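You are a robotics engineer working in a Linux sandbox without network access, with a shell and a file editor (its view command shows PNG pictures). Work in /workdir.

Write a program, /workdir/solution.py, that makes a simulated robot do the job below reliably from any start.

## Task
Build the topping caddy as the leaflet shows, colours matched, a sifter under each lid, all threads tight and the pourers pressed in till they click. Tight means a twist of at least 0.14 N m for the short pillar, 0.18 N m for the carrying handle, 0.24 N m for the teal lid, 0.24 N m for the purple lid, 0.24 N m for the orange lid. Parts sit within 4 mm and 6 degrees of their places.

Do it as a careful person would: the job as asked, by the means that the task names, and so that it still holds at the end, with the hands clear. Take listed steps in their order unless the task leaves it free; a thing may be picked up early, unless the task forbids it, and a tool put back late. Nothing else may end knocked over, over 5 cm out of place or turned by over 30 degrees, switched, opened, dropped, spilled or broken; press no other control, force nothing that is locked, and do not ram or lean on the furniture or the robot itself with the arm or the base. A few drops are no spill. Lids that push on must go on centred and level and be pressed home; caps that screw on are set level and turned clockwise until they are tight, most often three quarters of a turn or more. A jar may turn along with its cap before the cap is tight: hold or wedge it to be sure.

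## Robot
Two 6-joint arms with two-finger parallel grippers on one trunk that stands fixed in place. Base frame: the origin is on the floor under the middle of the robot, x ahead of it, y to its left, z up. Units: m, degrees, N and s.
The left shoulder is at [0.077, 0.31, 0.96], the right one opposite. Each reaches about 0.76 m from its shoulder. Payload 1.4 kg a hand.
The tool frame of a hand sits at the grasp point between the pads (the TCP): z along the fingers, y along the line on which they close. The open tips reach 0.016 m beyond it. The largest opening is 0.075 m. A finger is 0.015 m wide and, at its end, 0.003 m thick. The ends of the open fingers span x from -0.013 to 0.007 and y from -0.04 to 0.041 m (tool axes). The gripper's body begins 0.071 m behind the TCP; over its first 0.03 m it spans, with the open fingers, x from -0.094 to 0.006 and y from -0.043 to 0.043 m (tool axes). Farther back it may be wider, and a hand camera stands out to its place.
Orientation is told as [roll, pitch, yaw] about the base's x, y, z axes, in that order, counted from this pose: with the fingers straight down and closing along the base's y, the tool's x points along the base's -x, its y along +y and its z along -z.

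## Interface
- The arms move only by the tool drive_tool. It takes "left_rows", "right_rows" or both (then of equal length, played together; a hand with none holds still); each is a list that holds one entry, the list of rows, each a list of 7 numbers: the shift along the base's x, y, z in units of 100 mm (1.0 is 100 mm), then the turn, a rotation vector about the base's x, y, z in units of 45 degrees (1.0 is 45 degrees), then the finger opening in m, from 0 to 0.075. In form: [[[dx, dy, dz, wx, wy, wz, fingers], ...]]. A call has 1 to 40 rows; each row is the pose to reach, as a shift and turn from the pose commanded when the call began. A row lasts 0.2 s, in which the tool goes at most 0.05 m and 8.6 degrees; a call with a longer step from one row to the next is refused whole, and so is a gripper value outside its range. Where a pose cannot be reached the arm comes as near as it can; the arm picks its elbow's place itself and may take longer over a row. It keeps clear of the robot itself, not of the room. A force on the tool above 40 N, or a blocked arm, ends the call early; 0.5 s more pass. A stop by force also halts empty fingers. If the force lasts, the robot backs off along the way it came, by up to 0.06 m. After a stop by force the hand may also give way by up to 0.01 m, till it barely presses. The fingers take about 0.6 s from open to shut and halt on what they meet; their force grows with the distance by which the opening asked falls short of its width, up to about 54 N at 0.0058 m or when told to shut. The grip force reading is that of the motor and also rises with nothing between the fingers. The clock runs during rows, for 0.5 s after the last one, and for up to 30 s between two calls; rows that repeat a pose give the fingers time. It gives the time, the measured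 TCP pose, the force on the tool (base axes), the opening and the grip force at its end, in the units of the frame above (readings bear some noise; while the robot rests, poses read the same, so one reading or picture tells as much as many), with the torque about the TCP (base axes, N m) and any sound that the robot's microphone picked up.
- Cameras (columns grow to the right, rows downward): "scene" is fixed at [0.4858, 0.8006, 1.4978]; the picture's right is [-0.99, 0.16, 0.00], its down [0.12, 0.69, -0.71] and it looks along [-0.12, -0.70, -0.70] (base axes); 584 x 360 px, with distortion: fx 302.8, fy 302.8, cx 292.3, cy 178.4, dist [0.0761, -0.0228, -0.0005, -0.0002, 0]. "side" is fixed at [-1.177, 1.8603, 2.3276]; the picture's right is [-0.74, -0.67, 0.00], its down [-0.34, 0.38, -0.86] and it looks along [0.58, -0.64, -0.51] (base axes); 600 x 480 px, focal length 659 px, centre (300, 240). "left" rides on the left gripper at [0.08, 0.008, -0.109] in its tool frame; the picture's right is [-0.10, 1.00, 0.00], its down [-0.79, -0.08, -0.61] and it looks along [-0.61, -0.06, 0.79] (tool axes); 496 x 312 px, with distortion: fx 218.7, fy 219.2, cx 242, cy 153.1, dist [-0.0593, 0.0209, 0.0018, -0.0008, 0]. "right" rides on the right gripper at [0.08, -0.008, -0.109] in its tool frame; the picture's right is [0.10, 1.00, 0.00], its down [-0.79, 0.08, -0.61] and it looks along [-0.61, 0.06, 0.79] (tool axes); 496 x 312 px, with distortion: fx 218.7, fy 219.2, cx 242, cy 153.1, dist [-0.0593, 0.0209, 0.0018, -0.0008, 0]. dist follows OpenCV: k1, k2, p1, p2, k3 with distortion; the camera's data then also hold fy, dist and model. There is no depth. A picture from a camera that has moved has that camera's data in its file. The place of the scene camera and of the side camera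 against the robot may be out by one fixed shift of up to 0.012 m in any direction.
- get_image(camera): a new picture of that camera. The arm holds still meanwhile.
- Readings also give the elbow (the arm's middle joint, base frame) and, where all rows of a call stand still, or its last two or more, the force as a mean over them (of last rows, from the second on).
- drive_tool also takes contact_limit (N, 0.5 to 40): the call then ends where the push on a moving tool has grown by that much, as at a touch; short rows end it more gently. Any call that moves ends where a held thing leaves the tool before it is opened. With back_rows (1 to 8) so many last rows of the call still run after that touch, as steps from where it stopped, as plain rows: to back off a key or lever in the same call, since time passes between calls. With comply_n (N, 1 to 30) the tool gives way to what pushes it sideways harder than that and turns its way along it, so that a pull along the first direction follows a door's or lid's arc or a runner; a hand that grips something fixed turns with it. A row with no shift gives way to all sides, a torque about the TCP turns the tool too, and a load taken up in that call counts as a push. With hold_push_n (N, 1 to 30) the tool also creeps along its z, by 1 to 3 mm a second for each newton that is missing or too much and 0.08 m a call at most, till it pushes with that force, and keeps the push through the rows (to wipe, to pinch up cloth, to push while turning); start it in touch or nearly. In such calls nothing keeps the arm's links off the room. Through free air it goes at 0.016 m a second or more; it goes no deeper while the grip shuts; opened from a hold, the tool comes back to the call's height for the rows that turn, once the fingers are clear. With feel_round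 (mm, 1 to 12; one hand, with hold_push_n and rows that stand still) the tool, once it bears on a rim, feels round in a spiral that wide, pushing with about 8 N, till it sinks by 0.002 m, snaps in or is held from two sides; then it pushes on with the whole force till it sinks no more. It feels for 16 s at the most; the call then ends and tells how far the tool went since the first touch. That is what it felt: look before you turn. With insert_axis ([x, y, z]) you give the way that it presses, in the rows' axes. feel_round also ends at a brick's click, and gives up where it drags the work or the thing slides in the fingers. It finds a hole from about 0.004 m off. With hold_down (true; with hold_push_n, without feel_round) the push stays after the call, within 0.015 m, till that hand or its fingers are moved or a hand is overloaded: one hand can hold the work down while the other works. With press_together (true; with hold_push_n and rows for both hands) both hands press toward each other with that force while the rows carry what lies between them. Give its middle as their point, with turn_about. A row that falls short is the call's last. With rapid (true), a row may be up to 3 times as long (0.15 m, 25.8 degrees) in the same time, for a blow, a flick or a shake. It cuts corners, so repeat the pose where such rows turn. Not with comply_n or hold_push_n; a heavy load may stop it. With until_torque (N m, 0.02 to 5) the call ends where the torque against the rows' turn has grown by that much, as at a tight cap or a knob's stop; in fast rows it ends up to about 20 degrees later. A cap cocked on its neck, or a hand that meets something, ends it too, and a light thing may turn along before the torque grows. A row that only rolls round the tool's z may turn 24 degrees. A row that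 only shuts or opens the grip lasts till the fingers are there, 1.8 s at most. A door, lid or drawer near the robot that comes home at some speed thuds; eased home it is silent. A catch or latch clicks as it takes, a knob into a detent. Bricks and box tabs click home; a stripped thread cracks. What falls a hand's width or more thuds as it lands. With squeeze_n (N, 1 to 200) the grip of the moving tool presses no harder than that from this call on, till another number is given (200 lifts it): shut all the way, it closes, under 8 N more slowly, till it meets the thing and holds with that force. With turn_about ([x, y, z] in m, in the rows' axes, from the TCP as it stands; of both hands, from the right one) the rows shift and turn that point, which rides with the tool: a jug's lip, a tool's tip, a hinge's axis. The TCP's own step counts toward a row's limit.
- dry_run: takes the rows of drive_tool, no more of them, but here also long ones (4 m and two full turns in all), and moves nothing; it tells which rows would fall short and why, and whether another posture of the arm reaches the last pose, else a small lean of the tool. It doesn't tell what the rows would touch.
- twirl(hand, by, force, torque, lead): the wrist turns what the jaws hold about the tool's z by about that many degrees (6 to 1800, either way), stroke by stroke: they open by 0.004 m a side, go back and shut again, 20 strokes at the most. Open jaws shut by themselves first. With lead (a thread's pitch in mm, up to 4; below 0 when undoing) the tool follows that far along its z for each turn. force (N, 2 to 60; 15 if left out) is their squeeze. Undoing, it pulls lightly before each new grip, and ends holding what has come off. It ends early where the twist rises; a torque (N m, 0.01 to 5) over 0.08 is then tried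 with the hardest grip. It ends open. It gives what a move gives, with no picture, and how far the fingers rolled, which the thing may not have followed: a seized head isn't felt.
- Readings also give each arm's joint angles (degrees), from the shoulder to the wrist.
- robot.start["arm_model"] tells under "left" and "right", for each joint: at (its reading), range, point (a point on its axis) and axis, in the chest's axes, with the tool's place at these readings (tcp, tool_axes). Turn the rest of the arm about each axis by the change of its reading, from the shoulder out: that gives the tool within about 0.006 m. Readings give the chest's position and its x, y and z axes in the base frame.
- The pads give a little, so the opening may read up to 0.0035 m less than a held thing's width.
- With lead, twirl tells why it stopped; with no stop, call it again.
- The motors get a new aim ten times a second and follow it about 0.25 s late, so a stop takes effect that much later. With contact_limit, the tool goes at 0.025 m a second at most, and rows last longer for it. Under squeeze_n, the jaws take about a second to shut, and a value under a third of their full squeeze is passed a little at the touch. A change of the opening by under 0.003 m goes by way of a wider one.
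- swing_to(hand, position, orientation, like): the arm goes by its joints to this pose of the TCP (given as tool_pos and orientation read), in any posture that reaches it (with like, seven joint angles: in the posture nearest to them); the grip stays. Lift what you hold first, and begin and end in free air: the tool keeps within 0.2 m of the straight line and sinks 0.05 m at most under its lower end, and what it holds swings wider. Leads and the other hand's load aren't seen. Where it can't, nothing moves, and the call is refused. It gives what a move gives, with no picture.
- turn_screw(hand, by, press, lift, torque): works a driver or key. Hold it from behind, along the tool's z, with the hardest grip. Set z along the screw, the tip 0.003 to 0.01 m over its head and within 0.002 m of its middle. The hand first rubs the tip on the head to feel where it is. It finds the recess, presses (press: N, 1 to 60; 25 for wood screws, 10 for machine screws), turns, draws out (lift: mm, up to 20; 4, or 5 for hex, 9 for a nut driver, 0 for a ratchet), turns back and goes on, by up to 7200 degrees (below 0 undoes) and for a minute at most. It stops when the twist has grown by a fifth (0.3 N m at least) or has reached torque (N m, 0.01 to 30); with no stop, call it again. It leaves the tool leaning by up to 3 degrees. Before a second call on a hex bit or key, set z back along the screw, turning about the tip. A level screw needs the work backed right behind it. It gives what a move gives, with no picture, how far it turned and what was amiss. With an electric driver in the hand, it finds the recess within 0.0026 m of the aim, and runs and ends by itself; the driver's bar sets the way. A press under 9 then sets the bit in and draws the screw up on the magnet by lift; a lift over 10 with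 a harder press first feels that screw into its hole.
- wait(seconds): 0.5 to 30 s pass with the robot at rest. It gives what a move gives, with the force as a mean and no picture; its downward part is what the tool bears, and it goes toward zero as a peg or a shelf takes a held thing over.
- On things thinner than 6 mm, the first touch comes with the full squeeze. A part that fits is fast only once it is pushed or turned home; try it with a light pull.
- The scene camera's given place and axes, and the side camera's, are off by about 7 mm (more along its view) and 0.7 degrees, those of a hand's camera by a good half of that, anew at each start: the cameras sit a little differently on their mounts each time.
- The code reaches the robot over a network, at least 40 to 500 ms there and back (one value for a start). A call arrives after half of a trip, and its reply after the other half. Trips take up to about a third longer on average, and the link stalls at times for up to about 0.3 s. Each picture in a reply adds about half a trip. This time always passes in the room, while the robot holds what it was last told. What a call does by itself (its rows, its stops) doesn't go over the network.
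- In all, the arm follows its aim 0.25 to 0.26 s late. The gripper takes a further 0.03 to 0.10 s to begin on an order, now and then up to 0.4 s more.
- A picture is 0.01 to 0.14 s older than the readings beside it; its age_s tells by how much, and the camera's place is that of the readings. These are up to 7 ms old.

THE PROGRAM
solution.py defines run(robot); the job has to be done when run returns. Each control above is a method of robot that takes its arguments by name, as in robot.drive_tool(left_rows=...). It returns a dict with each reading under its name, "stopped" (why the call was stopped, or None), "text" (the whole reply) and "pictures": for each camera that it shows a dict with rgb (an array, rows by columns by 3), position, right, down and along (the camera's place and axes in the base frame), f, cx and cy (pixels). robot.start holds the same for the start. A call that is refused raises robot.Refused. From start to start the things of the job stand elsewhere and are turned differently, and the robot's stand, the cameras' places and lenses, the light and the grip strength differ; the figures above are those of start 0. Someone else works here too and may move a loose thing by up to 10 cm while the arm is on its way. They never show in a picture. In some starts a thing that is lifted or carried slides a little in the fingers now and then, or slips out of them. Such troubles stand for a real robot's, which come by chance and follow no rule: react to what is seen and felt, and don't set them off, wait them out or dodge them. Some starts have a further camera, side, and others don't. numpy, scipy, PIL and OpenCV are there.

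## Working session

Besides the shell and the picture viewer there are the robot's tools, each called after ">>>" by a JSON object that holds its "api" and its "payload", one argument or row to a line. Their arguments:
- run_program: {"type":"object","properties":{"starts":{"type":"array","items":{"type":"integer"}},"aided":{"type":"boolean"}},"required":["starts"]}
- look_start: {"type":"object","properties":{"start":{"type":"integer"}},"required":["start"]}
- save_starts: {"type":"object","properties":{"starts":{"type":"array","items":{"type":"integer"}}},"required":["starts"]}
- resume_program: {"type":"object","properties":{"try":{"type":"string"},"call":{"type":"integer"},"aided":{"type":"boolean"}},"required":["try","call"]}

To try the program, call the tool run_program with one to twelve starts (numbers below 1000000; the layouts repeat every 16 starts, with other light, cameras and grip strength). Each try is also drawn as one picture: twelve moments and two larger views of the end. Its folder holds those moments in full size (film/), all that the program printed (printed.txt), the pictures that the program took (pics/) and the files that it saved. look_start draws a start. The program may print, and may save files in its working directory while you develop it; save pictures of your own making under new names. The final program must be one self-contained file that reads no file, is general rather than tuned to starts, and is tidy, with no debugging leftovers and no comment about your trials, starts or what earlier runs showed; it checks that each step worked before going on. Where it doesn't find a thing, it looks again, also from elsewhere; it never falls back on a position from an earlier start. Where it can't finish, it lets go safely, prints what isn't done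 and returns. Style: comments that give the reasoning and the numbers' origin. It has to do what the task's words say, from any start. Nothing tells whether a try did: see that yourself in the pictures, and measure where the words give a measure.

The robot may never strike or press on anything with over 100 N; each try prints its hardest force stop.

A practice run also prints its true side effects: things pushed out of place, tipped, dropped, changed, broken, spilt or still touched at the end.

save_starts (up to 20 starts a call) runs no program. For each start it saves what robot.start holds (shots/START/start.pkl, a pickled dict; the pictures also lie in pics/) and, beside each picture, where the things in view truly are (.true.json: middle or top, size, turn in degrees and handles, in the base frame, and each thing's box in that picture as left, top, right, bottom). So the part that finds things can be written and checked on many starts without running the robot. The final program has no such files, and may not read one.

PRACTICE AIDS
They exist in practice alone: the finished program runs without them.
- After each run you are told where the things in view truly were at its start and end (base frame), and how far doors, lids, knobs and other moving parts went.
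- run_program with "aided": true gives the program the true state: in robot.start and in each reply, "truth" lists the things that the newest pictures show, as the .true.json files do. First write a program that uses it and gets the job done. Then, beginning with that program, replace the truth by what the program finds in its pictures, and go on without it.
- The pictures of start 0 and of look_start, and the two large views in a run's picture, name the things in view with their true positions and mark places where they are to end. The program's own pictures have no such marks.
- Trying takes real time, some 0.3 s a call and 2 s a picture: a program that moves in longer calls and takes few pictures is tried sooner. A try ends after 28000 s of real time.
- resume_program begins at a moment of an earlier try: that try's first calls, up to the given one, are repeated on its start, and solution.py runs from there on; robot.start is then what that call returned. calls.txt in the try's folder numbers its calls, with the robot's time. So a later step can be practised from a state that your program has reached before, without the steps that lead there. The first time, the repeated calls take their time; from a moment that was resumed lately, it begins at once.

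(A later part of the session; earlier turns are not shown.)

```bash
cd /workdir/runs; for d in 038*; do echo == $d; grep -E "DROP|TROUBLE|FATAL|Error" $d/log.txt | cut -c1-190 | awk '{k=$0; sub(/^\[[0-9]+\] /,"",k); if(k!=last) print; last=k}' | head -24; done
```

```text
== 038_start65
[421] DROP teal shaker shaker from [0.442 0.282 0.862] -> [379 399 763] 67.0 90
[421] TROUBLE the teal shaker slipped out of the fingers
[488] TROUBLE the sifter 2 is not where it was
[635] TROUBLE not found: sifter 2
[781] FATAL not found: sifter 2 [('sifter 2', '[354 455 749] -67.0 0')]
[947] TROUBLE the sifter 3 does not go in
[1323] FATAL the sifter 3 does not go in [('sifter 3', '[405  74 862] -53.0 0')]
[1401] DROP purple shaker closed shaker from [0.334 0.035 1.022] -> [ 20 107 165] 72.0 88
[1401] TROUBLE the purple shaker slipped out of the fingers
[1551] TROUBLE not found: purple shaker
[1697] FATAL not found: purple shaker [('purple shaker', '[ 20 107 165] 72.0 88')]
[1755] DROP orange shaker closed shaker from [0.329 0.042 1.021] -> [287 -55  25] -12.0 88
[1755] TROUBLE the orange shaker slipped out of the fingers
[1905] TROUBLE not found: orange shaker
[2051] FATAL not found: orange shaker [('orange shaker', '[287 -55  25] -12.0 88')]
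[2205] TROUBLE the teal lid does not go in
[2537] FATAL the teal lid does not go in [('teal lid', '?')]
AttributeError: 'NoneType' object has no attribute 'at'
== 038_start66
[123] DROP base base from [0.471 0.058 0.825] -> [483  72 757] -105.0 0
[123] TROUBLE the base slipped out of the fingers
[161] TROUBLE the plate has slid in the fingers
[162] FATAL the plate slipped out of the fingers [('plate', '[595 382 751] -89.0 0')]
== 038_start67
[249] DROP red cruet cruet from [ 0.566 -0.074  0.98 ] -> [564  85 764] 171.0 90
[249] TROUBLE the red cruet slipped out of the fingers
[269] TROUBLE neither arm can get at the red cruet
[275] FATAL neither arm can get at the red cruet [('red cruet', '[564  85 764] 171.0 90')]
[408] DROP teal shaker shaker from [0.4   0.108 0.88 ] -> [381  82 826] -43.0 19
[408] TROUBLE the teal shaker slipped out of the fingers
[579] DROP purple shaker closed shaker from [ 0.333 -0.072  1.006] -> [397 135  25] -74.0 88
[579] TROUBLE the purple shaker slipped out of the fingers
[718] TROUBLE not found: purple shaker
[853] FATAL not found: purple shaker [('purple shaker', '[397 135  25] -74.0 88')]
[1002] DROP teal shaker closed shaker from [0.376 0.073 0.949] -> [447 229 765] -31.0 88
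[1002] TROUBLE the teal shaker slipped out of the fingers
== 038_start68
[156] DROP handle handle from [ 0.518 -0.274  0.942] -> [ 546 -284  827] -96.0 0
[156] TROUBLE the handle slipped out of the fingers
[276] TROUBLE the red cruet slipped out of the fingers
[319] DROP green cruet cruet from [ 0.542 -0.046  0.945] -> [ 539 -103  784] -92.0 71
[319] TROUBLE the green cruet slipped out of the fingers
[461] TROUBLE not found: green cruet, red pourer
[613] FATAL not found: green cruet, red pourer [('green cruet', '[ 539 -103  784] -92.0 71'), ('red pourer', '[ 536 -141  776] -98.0 0')]
[622] TROUBLE the yellow cruet has slid in the fingers
[1046] DROP teal shaker closed shaker from [0.369 0.054 0.965] -> [425 202 765] -25.0 88
[1046] TROUBLE the teal shaker slipped out of the fingers
== 038_start69
[241] TROUBLE the red cruet slipped out of the fingers
[316] DROP yellow cruet cruet from [ 0.495 -0.073  0.9  ] -> [621  30 764] 174.0 90
[316] TROUBLE the yellow cruet slipped out of the fingers
[325] TROUBLE neither arm can get at the yellow cruet
[330] FATAL neither arm can get at the yellow cruet [('yellow cruet', '[621  30 764] 174.0 90')]
[417] DROP teal shaker shaker from [0.449 0.272 0.873] -> [480 384 764] -72.0 90
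[417] TROUBLE the teal shaker slipped out of the fingers
[611] DROP purple shaker closed shaker from [0.33  0.027 1.025] -> [328  -5  25] 141.0 88
[611] TROUBLE the purple shaker slipped out of the fingers
[751] TROUBLE not found: purple shaker
[887] FATAL not found: purple shaker [('purple shaker', '[336 -27  25] -74.0 88')]
== 038_start70
[34] DROP pillar pillar from [ 0.433 -0.067  0.805] -> [424 -90 768] -57.0 0
[34] TROUBLE the pillar slipped out of the fingers
[417] TROUBLE the purple shaker is not where it was
[467] DROP orange shaker shaker from [ 0.352 -0.074  0.877] -> [355 -77 803] -76.0 16
[467] TROUBLE the orange shaker slipped out of the fingers
[565] TROUBLE not found: orange shaker
[649] FATAL not found: orange shaker [('orange shaker', '[355 -77 803] -76.0 16')]
[656] DROP teal shaker shaker from [0.422 0.143 0.901] -> [388 237 764] 39.0 90
[656] TROUBLE the teal shaker slipped out of the fingers
[669] TROUBLE the teal shaker is not where it was
[783] TROUBLE the sifter 1 is not where it was
[974] TROUBLE the sifter 3 does not go in
[1115] TROUBLE not found: orange lid
[1245] FATAL not found: orange lid [('orange lid', '?')]
[1409] TROUBLE the sifter 3 does not go in
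[1751] FATAL the sifter 3 does not go in [('sifter 3', '[394  79 862] 28.0 0')]
[1821] TROUBLE the purple shaker is jammed
[2022] TROUBLE the teal lid does not go in
[2394] TROUBLE the teal shaker does not hang from its lid
[2427] FATAL the fingers closed to 0 mm on the teal lid [('teal lid', '?')]
[2576] TROUBLE the left arm fell short of its aim
[2576] TROUBLE there is nowhere to put the teal shaker down
[2576] FATAL there is nowhere to put the teal shaker down [('teal shaker', '[396  78 803] -172.0 178')]
[2576] FATAL no safe way for the left arm [('purple shaker', '[376   4 796] 8.0 0')]
== 038_start71
[306] DROP yellow cruet cruet from [ 0.569 -0.105  0.903] -> [641 -33 764] 119.0 90
[306] TROUBLE the yellow cruet slipped out of the fingers
[315] TROUBLE neither arm can get at the yellow cruet
[320] FATAL neither arm can get at the yellow cruet [('yellow cruet', '[641 -33 764] 119.0 90')]
[367] DROP purple shaker shaker from [0.408 0.188 0.937] -> [463 219 764] -111.0 90
[367] TROUBLE the purple shaker slipped out of the fingers
[509] TROUBLE not found: sifter 1
[637] FATAL not found: sifter 1 [('sifter 1', '[345 304 749] -67.0 0')]
[919] DROP orange shaker closed shaker from [ 0.357 -0.053  0.913] -> [365 -56 803] -51.0 22
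[919] TROUBLE the orange shaker slipped out of the fingers
== 038_start72
[269] DROP green cruet cruet from [ 0.525 -0.02   0.996] -> [648  -5 764] 92.0 90
[269] TROUBLE the green cruet slipped out of the fingers
[289] TROUBLE neither arm can get at the green cruet
[294] FATAL neither arm can get at the green cruet [('green cruet', '[648  -5 764] 92.0 90')]
[302] DROP yellow cruet cruet from [ 0.473 -0.115  0.896] -> [ 629 -105  764] 37.0 90
[302] TROUBLE the yellow cruet slipped out of the fingers
[311] TROUBLE neither arm can get at the yellow cruet
[318] FATAL neither arm can get at the yellow cruet [('yellow cruet', '[ 633 -103  764] 37.0 90')]
[371] DROP orange shaker shaker from [0.394 0.11  0.941] -> [357 -44  24] -121.0 90
[371] TROUBLE the orange shaker slipped out of the fingers
[521] TROUBLE not found: orange shaker
[667] FATAL not found: orange shaker [('orange shaker', '[ 293 -152   24] -121.0 90')]
[789] DROP purple shaker closed shaker from [ 0.348 -0.016  0.931] -> [369 -23 837] 1.0 21
[789] TROUBLE the purple shaker slipped out of the fingers
[897] TROUBLE not found: purple shaker
[1019] FATAL not found: purple shaker [('purple shaker', '[369 -23 837] 1.0 21')]
== 038_start73
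[157] DROP plate plate from [0.607 0.215 0.86 ] -> [606 230 751] -89.0 0
[157] TROUBLE the plate slipped out of the fingers
[175] TROUBLE no safe way for the left arm
[224] DROP handle handle from [ 0.541 -0.354  0.917] -> [ 564 -363  812] -80.0 30
[224] TROUBLE the handle slipped out of the fingers
[299] TROUBLE the handle is not where it was
[463] FATAL not found: red cruet [('red cruet', '[ 616 -366  810] -107.0 9')]
[463] TROUBLE neither arm can get at the handle
[564] TROUBLE not found: handle
[658] FATAL not found: handle [('handle', '[ 567 -367  811] -79.0 33')]
[667] DROP green cruet cruet from [ 0.576 -0.07   0.899] -> [672 -45 764] -66.0 90
[667] TROUBLE the green cruet slipped out of the fingers
[676] TROUBLE neither arm can get at the green cruet
[681] FATAL neither arm can get at the green cruet [('green cruet', '[672 -45 764] -66.0 90')]
[745] DROP purple shaker shaker from [0.416 0.016 0.882] -> [318 658  45] 170.0 3
[745] TROUBLE the purple shaker slipped out of the fingers
[904] TROUBLE not found: purple shaker
[1059] FATAL not found: purple shaker [('purple shaker', '[317 656  44] 169.0 0')]
[1091] DROP teal shaker shaker from [0.475 0.205 0.856] -> [475 305 764] -8.0 90
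[1091] TROUBLE the teal shaker slipped out of the fingers
[1319] DROP teal shaker closed shaker from [0.379 0.044 0.976] -> [321 422  25] 56.0 88
[1319] TROUBLE the teal shaker slipped out of the fingers
[1469] TROUBLE not found: teal shaker
[1615] FATAL not found: teal shaker [('teal shaker', '[357 464  25] -132.0 88')]
== 038_start74
[50] DROP pillar pillar from [ 0.472 -0.043  0.825] -> [445 -30 777] 21.0 56
[50] TROUBLE the pillar slipped out of the fingers
[185] TROUBLE not found: pillar
[193] FATAL the pillar is not where it was [('pillar', '[445 -30 777] 21.0 56')]
== 038_start75
[144] DROP plate plate from [0.51  0.077 0.869] -> [519  91 776] -96.0 13
[144] TROUBLE the plate slipped out of the fingers
[285] TROUBLE not found: plate
[422] FATAL not found: plate [('plate', '[519  91 776] -96.0 13')]
== 038_start76
[250] DROP red cruet cruet from [ 0.645 -0.25   1.002] -> [ 532 -550  752] -90.0 90
[250] TROUBLE the red cruet slipped out of the fingers
[371] DROP yellow cruet cruet from [ 0.623 -0.087  0.944] -> [ 825 -204  764] -1.0 90
[371] TROUBLE the yellow cruet slipped out of the fingers
[501] TROUBLE not found: yellow cruet
[627] FATAL not found: yellow cruet [('yellow cruet', '[ 913 -205  764] 179.0 90')]
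[718] TROUBLE the teal shaker is not where it was
[978] DROP orange shaker closed shaker from [ 0.36  -0.024  0.929] -> [367 -24 796] 64.0 0
[978] TROUBLE the orange shaker slipped out of the fingers
```

```bash
cd /workdir; wc -l src/*.py; cat src/a_math.py src/b_shapes.py src/c_belief.py
```

```text
   135 src/a_math.py
   311 src/b_shapes.py
   116 src/c_belief.py
   207 src/d_arm.py
   279 src/e_view.py
   233 src/f_bench.py
   265 src/g_motion.py
   547 src/h_skills.py
   361 src/i_job.py
  2454 total
"""Builds the topping caddy with two soft arms and their hand cameras."""
from collections import Counter, namedtuple
from contextlib import suppress
from itertools import product

import cv2
import numpy as np
from scipy.sparse.csgraph import dijkstra
from scipy.spatial import ConvexHull

MM = 0.001
DEG = np.pi / 180
TABLE = 0.74                                # height of the bench top
LEANING, LYING = 8 * DEG, 45 * DEG          # tilts from which a part counts as such
X, Y, Z = np.eye(3)
FINGERS_DOWN = np.diag([-1.0, 1.0, -1.0])   # tool axes at orientation [0, 0, 0]


# ------------------------------------------------------------------ geometry

def length(v):
    return float(np.linalg.norm(v))


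def unit(v):
    return v / (np.linalg.norm(v, axis=-1, keepdims=True) + 1e-12)


def skew(v):
    return np.array([[0, -v[2], v[1]], [v[2], 0, -v[0]], [-v[1], v[0], 0]])


def rot(v):
    """Rotation matrix of a rotation vector."""
    return cv2.Rodrigues(np.array(v, float))[0]


def rotvec(R):
    v = np.array([R[2, 1] - R[1, 2], R[0, 2] - R[2, 0], R[1, 0] - R[0, 1]]) / 2
    sine, cosine = length(v), (np.trace(R) - 1) / 2
    if sine < 1e-6:
        return v if cosine > 0 else cv2.Rodrigues(np.array(R))[0].ravel()
    return v * np.arctan2(sine, cosine) / sine


def squared_up(axes):
    """The rotation matrix nearest to three rounded axes."""
    u, _, vt = np.linalg.svd(np.array(axes, float).T)
    return u @ vt


def pose(p=(0, 0, 0), R=np.eye(3)):
    T = np.eye(4)
    T[:3, :3], T[:3, 3] = R, p
    return T


def inverse(T):
    return pose(-T[:3, :3].T @ T[:3, 3], T[:3, :3].T)


def apply(T, points):
    return points @ T[:3, :3].T + T[:3, 3]


def nudged(T, d):
    """T shifted by d[:3] and turned about its own origin by d[3:], in its parent's axes."""
    return pose(T[:3, 3] + d[:3], rot(d[3:6]) @ T[:3, :3])


def shifted(T, v):
    return pose(T[:3, 3] + v, T[:3, :3])


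def turned(T, point, w):
    """T turned by the rotation vector w about a point."""
    R = rot(w)
    return pose(point + R @ (T[:3, 3] - point), R @ T[:3, :3])


def difference(A, B):
    """The nudge that takes B to A."""
    return np.concatenate([A[:3, 3] - B[:3, 3], rotvec(A[:3, :3] @ B[:3, :3].T)])


def lever(arm):
    """Carries a nudge over to a point that lies `arm` away on the same body."""
    M = np.eye(6)
    M[:3, 3:] = -skew(arm)
    return M


def both(R):
    return np.kron(np.eye(2), R)


def yaw_of(T):
    return np.arctan2(T[1, 0], T[0, 0])


def tilt_of(T):
    return np.arccos(np.clip(T[2, 2], -1, 1))


def wrap(angle, period=2 * np.pi):
    return (angle + period / 2) % period - period / 2


def upright(p, yaw=0.0):
    return pose(p, rot(Z * yaw))


def on_its_side(yaw):
    """The axes of a part that lies with its top toward `yaw`."""
    return rot(Z * yaw) @ rot(Y * np.pi / 2)


def tipped(T):
    """T without its turn about its own axis. A tilt under LEANING is left out too."""
    return pose(T[:3, 3], rot(unit(np.cross(Z, T[:3, 2])) * tilt_of(T) * (tilt_of(T) > LEANING)))


def hand_pose(p, heading, lean):
    """Tool pose with a level closing line, the fingers leaning from straight down toward `heading`."""
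    return pose(p, rot(Z * heading) @ rot(-Y * lean) @ FINGERS_DOWN)


def heading_of(T):
    return np.arctan2(-T[0, 1], T[1, 1])


def spread(across, along, tilt, spin):
    """Standard deviations of a pose, from mm and degrees, with z as its axis."""
    return np.array([across * MM, across * MM, along * MM, tilt * DEG, tilt * DEG, spin * DEG])


# -------------------------------------------------------------------- shapes
# A solid answers two questions in its own frame: how far points are from it, and whether it
# lies between an eye and those points. It also lists the edges that an eye sees of it, each
# as (points, tangents, outward directions, material on the inner side).

EDGE_STEP = 2.0 * MM    # about 3 pixels at grasping distance, so that samples are independent


def circle(centre, radius):
    a = np.linspace(0, 2 * np.pi, max(8, int(2 * np.pi * radius / EDGE_STEP)), endpoint=False)
    out = np.stack([np.cos(a), np.sin(a), 0 * a], 1)
    return centre + radius * out, np.stack([-out[:, 1], out[:, 0], 0 * a], 1), out


def line(a, b, outward, step=EDGE_STEP):
    n = max(1, round(length(b - a) / step))
    t = (np.arange(n)[:, None] + 0.5) / n
    return a + t * (b - a), np.tile(unit(b - a), (n, 1)), np.tile(outward, (n, 1))


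class Lathe:
    """A solid of revolution: (radius, height, material up to the next point) in mm, bottom to top."""

    def __init__(self, *profile):
        self.rz = np.array([p[:2] for p in profile], float) * MM
        self.material = [p[2] if len(p) > 2 else None for p in profile]
        step = unit(np.diff(self.rz, axis=0))
        self.normal = np.stack([step[:, 1], -step[:, 0]], 1)
        rising = step[:, 1] > 0.01
        self.r0, self.z0 = self.rz[:-1][rising].T
        self.r1, self.z1 = self.rz[1:][rising].T

    def distance(self, P):
        r, z = np.hypot(P[:, :1], P[:, 1:2]), P[:, 2:]
        slope = (self.r1 - self.r0) / (self.z1 - self.z0)
        side = (r - self.r0 - slope * (np.clip(z, self.z0, self.z1) - self.z0)) / np.hypot(1, slope)
        end = np.maximum(self.z0 - z, z - self.z1)
        return np.where((side > 0) & (end > 0), np.hypot(side, end), np.maximum(side, end)).min(1)

    def hides(self, eye, P, grow):
        d = P - eye
        dz = np.where(np.abs(d[:, 2:]) < 1e-6, 1e-6, d[:, 2:])
        ta, tb = (self.z0 - grow - eye[2]) / dz, (self.z1 + grow - eye[2]) / dz
        lo, hi = np.maximum(np.minimum(ta, tb), 0), np.minimum(np.maximum(ta, tb), 1)
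        slope = (self.r1 - self.r0) / (self.z1 - self.z0)
        r, dr = self.r0 + grow + slope * (eye[2] - self.z0), slope * dz
        # Along a ray, (distance from the axis)^2 - (the cone's radius)^2 is a parabola.
        a = (d[:, :2] ** 2).sum(1, keepdims=True) - dr ** 2
        b = d[:, :2] @ eye[:2, None] - r * dr
        c = eye[:2] @ eye[:2] - r ** 2
        least = np.min([a * t * t + 2 * b * t + c for t in (lo, hi, np.clip(-b / (a + 1e-12), lo, hi))], 0)
        return ((lo < hi) & (least < 0) & (self.z1 - self.z0 > -2 * grow)).any(1)

    def edges(self, eye):
        far, bearing = np.hypot(eye[0], eye[1]), np.arctan2(eye[1], eye[0])
        for i, (nr, nz) in enumerate(self.normal):
            (r, z), (r1, z1), material = self.rz[i], self.rz[i + 1], self.material[i]
            grazing = (nr * r - nz * (eye[2] - z)) / (nr * far + 1e-12)
            if material and nr > 0 and abs(grazing) < 1:
                for a in bearing + np.arccos(grazing) * np.array([-1, 1]):
                    out = np.array([np.cos(a), np.sin(a), 0])
                    yield *line(r * out + z * Z, r1 * out + z1 * Z, nr * out + nz * Z), material
            mr, mz = self.normal[i - 1]
            if i and material and self.material[i - 1] and mr * nz - mz * nr > 0:
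                P, T, out = circle(z * Z, r)
                below, above = mr * out + mz * Z, nr * out + nz * Z
                keep = (((eye - P) * below).sum(1) > 0) != (((eye - P) * above).sum(1) > 0)
                yield P[keep], T[keep], (below + above)[keep], material


class Prism:
    """An upright convex prism (corners counter-clockwise, mm), perhaps with round holes."""

    def __init__(self, corners, z0, z1, material, holes=(), bore=0.0, floor=None):
        self.corners = np.c_[np.array(corners) * MM, np.zeros(len(corners))]
        self.next = np.roll(self.corners, -1, 0)
        self.normal = np.cross(unit(self.next - self.corners), Z)
        self.offset = (self.normal * self.corners).sum(1)
        self.z0, self.z1, self.material = z0 * MM, z1 * MM, material
        self.holes, self.bore = np.array(holes).reshape(-1, 2), bore * MM
        self.floor = -1.0 if floor is None else floor * MM

    def outside(self, P):
        """Distance from the prism's outline, seen from above."""
        d = (P @ self.normal.T - self.offset).max(1)
        if self.bore:
            inside = self.bore - np.linalg.norm(P[:, None, :2] - self.holes, axis=2).min(1)
            d = np.maximum(d, np.minimum(inside, P[:, 2] - self.floor))
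        return d

    def distance(self, P):
        return np.maximum(self.outside(P), np.maximum(self.z0 - P[:, 2], P[:, 2] - self.z1))

    def hides(self, eye, P, grow):
        hidden = np.zeros(len(P), bool)
        for z in np.linspace(self.z0 - grow, self.z1 + grow, 4):
            t = (z - eye[2]) / (P[:, 2] - eye[2] + 1e-9)
            hidden |= (t > 0) & (t < 1) & (self.outside(eye + t[:, None] * (P - eye)) < grow)
        return hidden

    def edges(self, eye):
        front = self.normal @ eye > self.offset
        step = EDGE_STEP * (2 if self.bore else 1)
        for i, (a, b, n) in enumerate(zip(self.corners, self.next, self.normal)):
            if front[i] != front[i - 1]:
                yield *line(a + self.z0 * Z, a + self.z1 * Z, n + self.normal[i - 1]), self.material
            for z, up in ((self.z0, -1), (self.z1, 1)):
                # A block with blind pockets stands on the bench; shadow blurs its lower edges.
                if front[i] != (up * (eye[2] - z) > 0) and (up > 0 or self.floor < 0):
                    yield *line(a + z * Z, b + z * Z, n + up * Z, step), self.material
        for hole in self.holes:
            for z, up in ((self.z0, -1), (self.z1, 1)):
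                P, T, out = circle(np.r_[hole, z], self.bore)
                if self.floor < 0:
                    keep = (((P - eye) * out).sum(1) > 0) != (up * (eye[2] - z) > 0)
                    yield P[keep], T[keep], (up * Z - out)[keep], self.material
                elif up > 0:        # a pocket's wall is darker than the top, so the whole rim shows
                    yield P, T, -out, 'rim'


class Mark:
    """A flat round patch of colour (mm) that faces up."""

    def __init__(self, centre, radius, material):
        self.ring, self.material = circle(np.array(centre) * MM, radius * MM), material

    def distance(self, P):
        return np.ones(len(P))

    def hides(self, eye, P, grow):
        return np.zeros(len(P), bool)

    def edges(self, eye):
        up = eye - self.ring[0][0]
        if up[2] > 0.25 * length(up):       # at a flatter angle it melts into its surroundings
            yield *self.ring, self.material


class Dots(Mark):
    """Small dark holes in a flat top (mm). Each is sampled at its middle, across four directions."""

    def __init__(self, centres):
        a = np.tile(np.arange(4) * 45 * DEG, len(centres))[:, None]
        # The long tangents keep these samples from being thinned out.
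        self.ring = np.repeat(centres, 4, 0) * MM, 20 * (np.cos(a) * Y - np.sin(a) * X), np.cos(a) * X + np.sin(a) * Y + 9 * Z
        self.material = 'hole'


def skin(solid, low, high, step, seeds=np.zeros((0, 3))):
    """Points on a solid's surface, about `step` apart, for collision checks."""
    fine = step / 4
    grid = np.stack(np.meshgrid(*[np.linspace(a, b, int((b - a) / fine) + 2) for a, b in zip(low, high)]), -1).reshape(-1, 3)
    depth = solid.distance(grid)
    on = (depth < 1e-4) & (depth > -fine)
    # Of the points in each cell, the one farthest from the middle is kept: it marks an edge if there is one.
    points = grid[on][np.argsort(-np.linalg.norm((grid[on] - (low + high) / 2) / (high - low), axis=1))]
    return np.vstack([seeds, points[np.unique(np.round(points / step), axis=0, return_index=True)[1]]])


class Hull:
    """The convex hull of some points (mm)."""

    def __init__(self, corners, step=12):
        self.corners = np.array(corners, float) * MM
        hull = ConvexHull(self.corners)
        planes = np.unique(hull.equations.round(7), axis=0)
        self.normal, self.offset = planes[:, :3], -planes[:, 3]
        self.centre = self.corners.mean(0)
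        self.size = np.linalg.norm(self.corners - self.centre, axis=1).max()
        self.skin = skin(self, self.corners.min(0), self.corners.max(0), step * MM, self.corners)

    def distance(self, P):
        return (P @ self.normal.T - self.offset).max(1)

    def hides(self, eye, P, grow):
        room, rate = self.offset + grow - self.normal @ eye, (P - eye) @ self.normal.T
        t = room / np.where(np.abs(rate) < 1e-9, 1e-9, rate)
        return np.where(rate < 0, t, 0).max(1).clip(0) < np.where(rate >= 0, t, 1).min(1).clip(None, 1)


def box(xs, ys, zs, step=14):
    return Hull([(x, y, z) for x in xs for y in ys for z in zs], step)


# The share of an outline that has to agree for a part to count as found. Plain outlines agree more easily.
SURE = {'lid': 0.85, 'sifter': 0.88, 'pillar': 0.72}


class Shape:
    """A part's solids. Its main material shows at the height `anchor`. One that is not round may have probes:
    (point, material, whether that material shows there)."""

    def __init__(self, kind, radius, height, material, anchor, solids, symmetry=None, probes=()):
        self.kind, self.material, self.solids, self.probes = kind, material, solids, probes
        self.radius, self.height, self.anchor = radius * MM, height * MM, anchor * MM
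        self.sure = SURE.get(kind, 0.7)
        self.symmetry = symmetry and symmetry * DEG     # None: the same all round
        self.centre, self.size = Z * self.height / 2, np.hypot(self.radius, self.height / 2)
        reach = self.radius * (X + Y)
        self.skin = skin(self, -reach, reach + Z * self.height, np.clip(self.radius / 3, 6 * MM, 16 * MM))

    def distance(self, P):
        return np.min([s.distance(P) for s in self.solids], 0)

    def footprint(self, P):
        """How far points are from the shape as seen from above, holes left out."""
        if self.symmetry and self.radius > 0.05:
            return np.linalg.norm(np.maximum(np.abs(P[:, :2]) - np.abs(self.skin[:, :2]).max(0), 0), axis=1)
        return np.hypot(P[:, 0], P[:, 1]) - self.radius

    def hides(self, eye, P, grow):
        return np.any([s.hides(eye, P, grow) for s in self.solids], 0)

    def edges(self, eye):
        P, T, out, material = join([e for s in self.solids for e in s.edges(eye)])
        keep = ~self.hides(eye, P + 0.5 * MM * unit(out), -0.3 * MM)
        return P[keep], T[keep], out[keep], material[keep]


def join(edges):
    return (*(np.vstack([e[i] for e in edges]) for i in range(3)),
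            np.concatenate([np.full(len(e[0]), MATERIALS.index(e[3])) for e in edges]))


# Sizes in mm, measured by fitting these models to close-up pictures of the parts.
OILS, SPICES = ('yellow', 'red', 'green'), ('orange', 'purple', 'teal')
MATERIALS = (*OILS, *SPICES, 'wood', 'rim', 'black', 'steel', 'hole', 'dull')
# The base's x runs along the two rows and its y from the shakers' row to the cruets' row.
POCKETS = {'green': (-78, 52), 'red': (0, 52), 'yellow': (78, 52),
           'teal': (-78, -52), 'purple': (0, -52), 'orange': (78, -52)}
BOARD = np.array([(116, 88), (-116, 88), (-116, -88), (116, -88)])
HOLES = np.array(list(POCKETS.values())) * MM
BASE_TOP, POCKET_FLOOR, STUD_TOP = 23, 11, 34

BASE = Shape('base', 146, STUD_TOP, 'wood', BASE_TOP, [
    Prism(BOARD * 0.998, 0, BASE_TOP, 'wood', HOLES, 24.9, POCKET_FLOOR),
    Lathe((3, BASE_TOP), (3, STUD_TOP)),
    *[Mark((*xy, 11.4), 17.9, colour) for colour, xy in POCKETS.items()]], 360,
    [(np.r_[xy, 11.4] * MM, colour, 1) for colour, xy in POCKETS.items()]
    + [(np.array([x, y, BASE_TOP]) * MM, 'wood', 1) for x in (-39, 39) for y in (-60, 60)])
PLATE = Shape('plate', 146, 22, 'black', 4, [
    Prism(BOARD, 0, 4, 'black', HOLES, 25.5),
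    Lathe((15, 4), (15, 22))], 180,
    [(np.r_[hole, 0], 'black', 0) for hole in HOLES]
    + [(np.array([x, y, 4]) * MM, 'black', 1) for x, y in ((-39, 60), (39, 60), (-39, -60), (39, -60), (-100, 0), (100, 0))])
# A hand that heads along the pillar's x closes on it to 22 mm and holds it firmly; in between, to 25 mm.
PILLAR = Shape('pillar', 13, 57, 'steel', 18, [
    Prism([(12.8 * np.cos(a), 12.8 * np.sin(a)) for a in np.arange(30, 360, 60) * DEG], 0, 26, 'steel'),
    Lathe((2.9, 26, 'steel'), (2.9, 56, 'steel'), (2, 57, 'steel'), (0, 57))], 60)
HANDLE = Shape('handle', 16, 134, 'wood', 118, [
    Lathe((0, 0, 'steel'), (12, 0, 'steel'), (12, 14), (10.3, 14, 'wood'), (8.7, 95, 'wood'), (15.7, 108.5, 'wood'), (15.7, 126, 'wood'),
          (7.6, 133.4, 'wood'), (0, 133.4))])
SIFTER_DOTS = np.array([(0, 0, 18)] + [(9.5 * np.cos(a * DEG), 9.5 * np.sin(a * DEG), 18) for a in (0, 60, 120, 180, 300)])
SIFTER = Shape('sifter', 21, 18, 'hole', 18, [
    Lathe((0, 0, 'dull'), (17.5, 0, 'dull'), (17.5, 8, 'steel'), (21, 8, 'steel'), (21, 16.7, 'steel'), (20, 18, 'steel'), (0, 18)),
    Dots(SIFTER_DOTS)], 360, [(dot * MM, 'hole', 1) for dot in SIFTER_DOTS])


def cruet_shape(c):     # the label, from 55 to 80 mm, has no contrast against the bench
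    return Shape('cruet', 23.5, 135, c, 110, [
        Lathe((0, 0, c), (21.4, 0, c), (22.4, 1, c), (22.8, 55), (23, 80, c), (23, 93, c), (19.5, 102, c),
              (11.6, 114.5, c), (11.6, 133.5, c), (11, 134.3, c), (0, 134.3))])


def pourer_shape(c):
    return Shape('pourer', 13, 60, c, 17, [
        Lathe((0, 0, 'dull'), (8, 0, 'dull'), (8, 14, c), (12.6, 14, c), (12.6, 27, c), (7, 27), (4.5, 33, 'steel'), (2.7, 59),
              (0, 59))])


def shaker_shape(c):
    return Shape('shaker', 23.5, 88, c, 84, [
        Lathe((0, 0, c), (21.6, 0, c), (22.6, 1, c), (22.8, 42), (23, 66, c), (23, 76, c), (21.7, 77.5, c),
              (21.6, 86.5, c), (21, 87.4, c), (0, 87.4))])


def closed_shaker_shape(c):
    return Shape('closed shaker', 26, 102, c, 92, [
        Lathe((0, 0, c), (21.6, 0, c), (22.6, 1, c), (22.8, 42), (23, 66, c), (23, 80, c), (25.7, 80, c), (25.9, 101, c),
              (25.4, 102, c), (0, 102))])


def lid_shape(c):
    return Shape('lid', 26, 22, c, 12, [Lathe((0, 0, c), (25.7, 0, c), (25.9, 21, c), (25.4, 22, c), (0, 22))])


# The gripper in its tool frame, measured in pictures taken by the other hand. A finger is told
# by its sections (z, x from, x to, y from, y to), with y counted outward from its pad.
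FINGER = [(16, -6, 7, 0, 2.5), (-6, -24, 7.5, 0.5, 9), (-33, -46, 8, 2, 19), (-50, -93, 8, 3, 29), (-66, -93, 8, 3, 29)]
FINGER_HULLS = [Hull([(x, y, z) for z, x0, x1, y0, y1 in pair for x in (x0, x1) for y in (y0, y1)], step)
                for *pair, step in zip(FINGER, FINGER[1:], (6, 9, 12, 14))]
PALM_HULLS = [box((-94, 6), (-50, 50), (-86, -58)), box((-94, -14), (-30, 30), (-190, -86))]
CAMERA_HULLS = [box((66, 104), (-22, 22), (-136, -98)), box((0, 70), (-10, 10), (-130, -114))]     # and its stalk
# A finger's outline as its own camera sees it: up the slanted edge, round the tip, down the back.
FINGER_OUTLINE = np.array([(-41.2, 1.7, -25.5), (-7.8, -0.3, 10.6), (2.85, -0.05, 15.75), (7.5, 1.85, 16.8),
                           (6.9, 7.6, -12.1), (7.2, 14.7, -29.8)]) * MM
FINGER_OUTWARD = np.array([(-1, -1, 0), (0, -1, 1), (1, 0, 1), (1, 1, 0), (1, 1, 0.0)])


def finger_edges(width):
    corners = FINGER_OUTLINE + Y * width / 2
    return join([(*line(a * mirror, b * mirror, out * mirror), 'black') for mirror in (1, X - Y + Z)
                 for a, b, out in zip(corners, corners[1:], FINGER_OUTWARD)])


def hand_solids(side, width):
    """The gripper as (solid, its pose in the tool frame)."""
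    fingers = [pose(Y * s * width / 2, np.diag([1.0, s, 1])) for s in (1, -1)]
    return ([(hull, T) for T in fingers for hull in FINGER_HULLS] + [(hull, pose()) for hull in PALM_HULLS]
            + [(hull, pose(Y * (0.008 if side == 'left' else -0.008))) for hull in CAMERA_HULLS])

# -------------------------------------------------------------------- belief
# One Kalman filter holds the errors of both arms, of the cameras' mounts and of every part's
# pose. A picture only tells where a part is relative to a camera; the filter shares that out.

class Belief:
    def __init__(self):
        self.cov = np.zeros((0, 0))
        self.owners = []

    def add(self, owner, sigma):
        n, m = len(self.cov), len(sigma)
        self.cov = np.pad(self.cov, (0, m))
        self.cov[n:, n:] = np.diag(np.square(sigma))
        self.owners.append(owner)
        return slice(n, n + m)

    def replace(self, slot, J, sigma):
        """The states in `slot` become J times the old state, plus fresh noise."""
        rows = J @ self.cov
        self.cov[slot, :], self.cov[:, slot] = rows, rows.T
        self.cov[slot, slot] = rows @ J.T + np.diag(np.square(sigma))

    def loosen(self, slot, sigma, axes=np.eye(3)):
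        self.cov[slot, slot] += both(axes) @ np.diag(np.square(sigma)) @ both(axes).T

    def correct(self, J, before, found, after):
        """J times the state had covariance `before`; it was `found`, with covariance `after`."""
        gain = np.linalg.solve(before, J @ self.cov).T
        self.cov -= gain @ (before - after) @ gain.T
        self.cov = (self.cov + self.cov.T) / 2
        step = gain @ found
        for owner in self.owners:
            owner.correct(step[owner.slot])

    def observe(self, J, found, sigma):
        """J times the state was measured as `found`, with independent errors `sigma`."""
        before = J @ self.cov @ J.T + 1e-14 * np.eye(len(J))
        gain = before @ np.linalg.inv(before + np.diag(np.square(sigma)))
        self.correct(J, before, gain @ found, before - gain @ before)


class Body:
    """Something with a pose in the room (`world`) that depends on the filter's state (`jacobian`)."""

    def relative_jacobian(self, other):
        if other is None:
            return self.jacobian()
        return self.jacobian() - lever(self.world()[:3, 3] - other.world()[:3, 3]) @ other.jacobian()


class Frame(Body):
    """An uncertain pose, relative to a parent frame or (parent None) to the room."""

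    def __init__(self, belief, parent, local, sigma):
        self.belief, self.parent, self.local = belief, parent, local
        self.slot = belief.add(self, sigma)

    def correct(self, step):
        self.local = nudged(self.local, step)

    def world(self):
        return self.parent.world() @ self.local if self.parent else self.local

    def jacobian(self):
        """How the pose in the room is nudged by each of the filter's states."""
        if self.parent:
            R = self.parent.world()[:3, :3]
            J = lever(R @ self.local[:3, 3]) @ self.parent.jacobian()
        else:
            R, J = np.eye(3), np.zeros((6, len(self.belief.cov)))
        J[:, self.slot] += both(R)
        return J

    def hand_over(self, parent, sigma):
        """From now on it rides with `parent`; the change may have disturbed it by `sigma`."""
        T = parent.world() if parent else np.eye(4)
        J = both(T[:3, :3].T) @ self.relative_jacobian(parent)
        self.parent, self.local = parent, inverse(T) @ self.world()
        self.belief.replace(self.slot, J, sigma)

    def put(self, parent, local, sigma):
        """Forgets what was known and takes it to be at `local`."""
        self.parent, self.local = parent, local
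        self.belief.replace(self.slot, np.zeros((6, len(self.belief.cov))), sigma)


class Part(Frame):
    def __init__(self, belief, name, shape, foot=TABLE):
        super().__init__(belief, None, pose(), np.zeros(6))
        self.name, self.shape = name, shape
        self.foot = foot        # the height at which it is laid out
        self.seat = None        # once it is built in
        self.fast = False       # once it is screwed or pressed home
        self.known = False
        self.fallen = False     # then it may be lying on its side
        self.sightings = self.misses = 0
        self.tried = []         # the holds that have been used on it in this step

    def middle(self):
        return apply(self.world(), Z * self.shape.height / 2)

    def gaps(self, P):
        """How far points in the room are from it, as seen from above."""
        T = self.world()
        if tilt_of(T) > LYING:
            return self.shape.distance(apply(inverse(T), P * [1, 1, 0] + Z * T[2, 3]))
        return self.shape.footprint(apply(inverse(T), P))

    def bottom(self):
        """The lowest of the parts that this one is built on, or itself."""
        return self.parent.bottom() if isinstance(self.parent, Part) else self

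    def carrier(self):
        return self.bottom().parent
```

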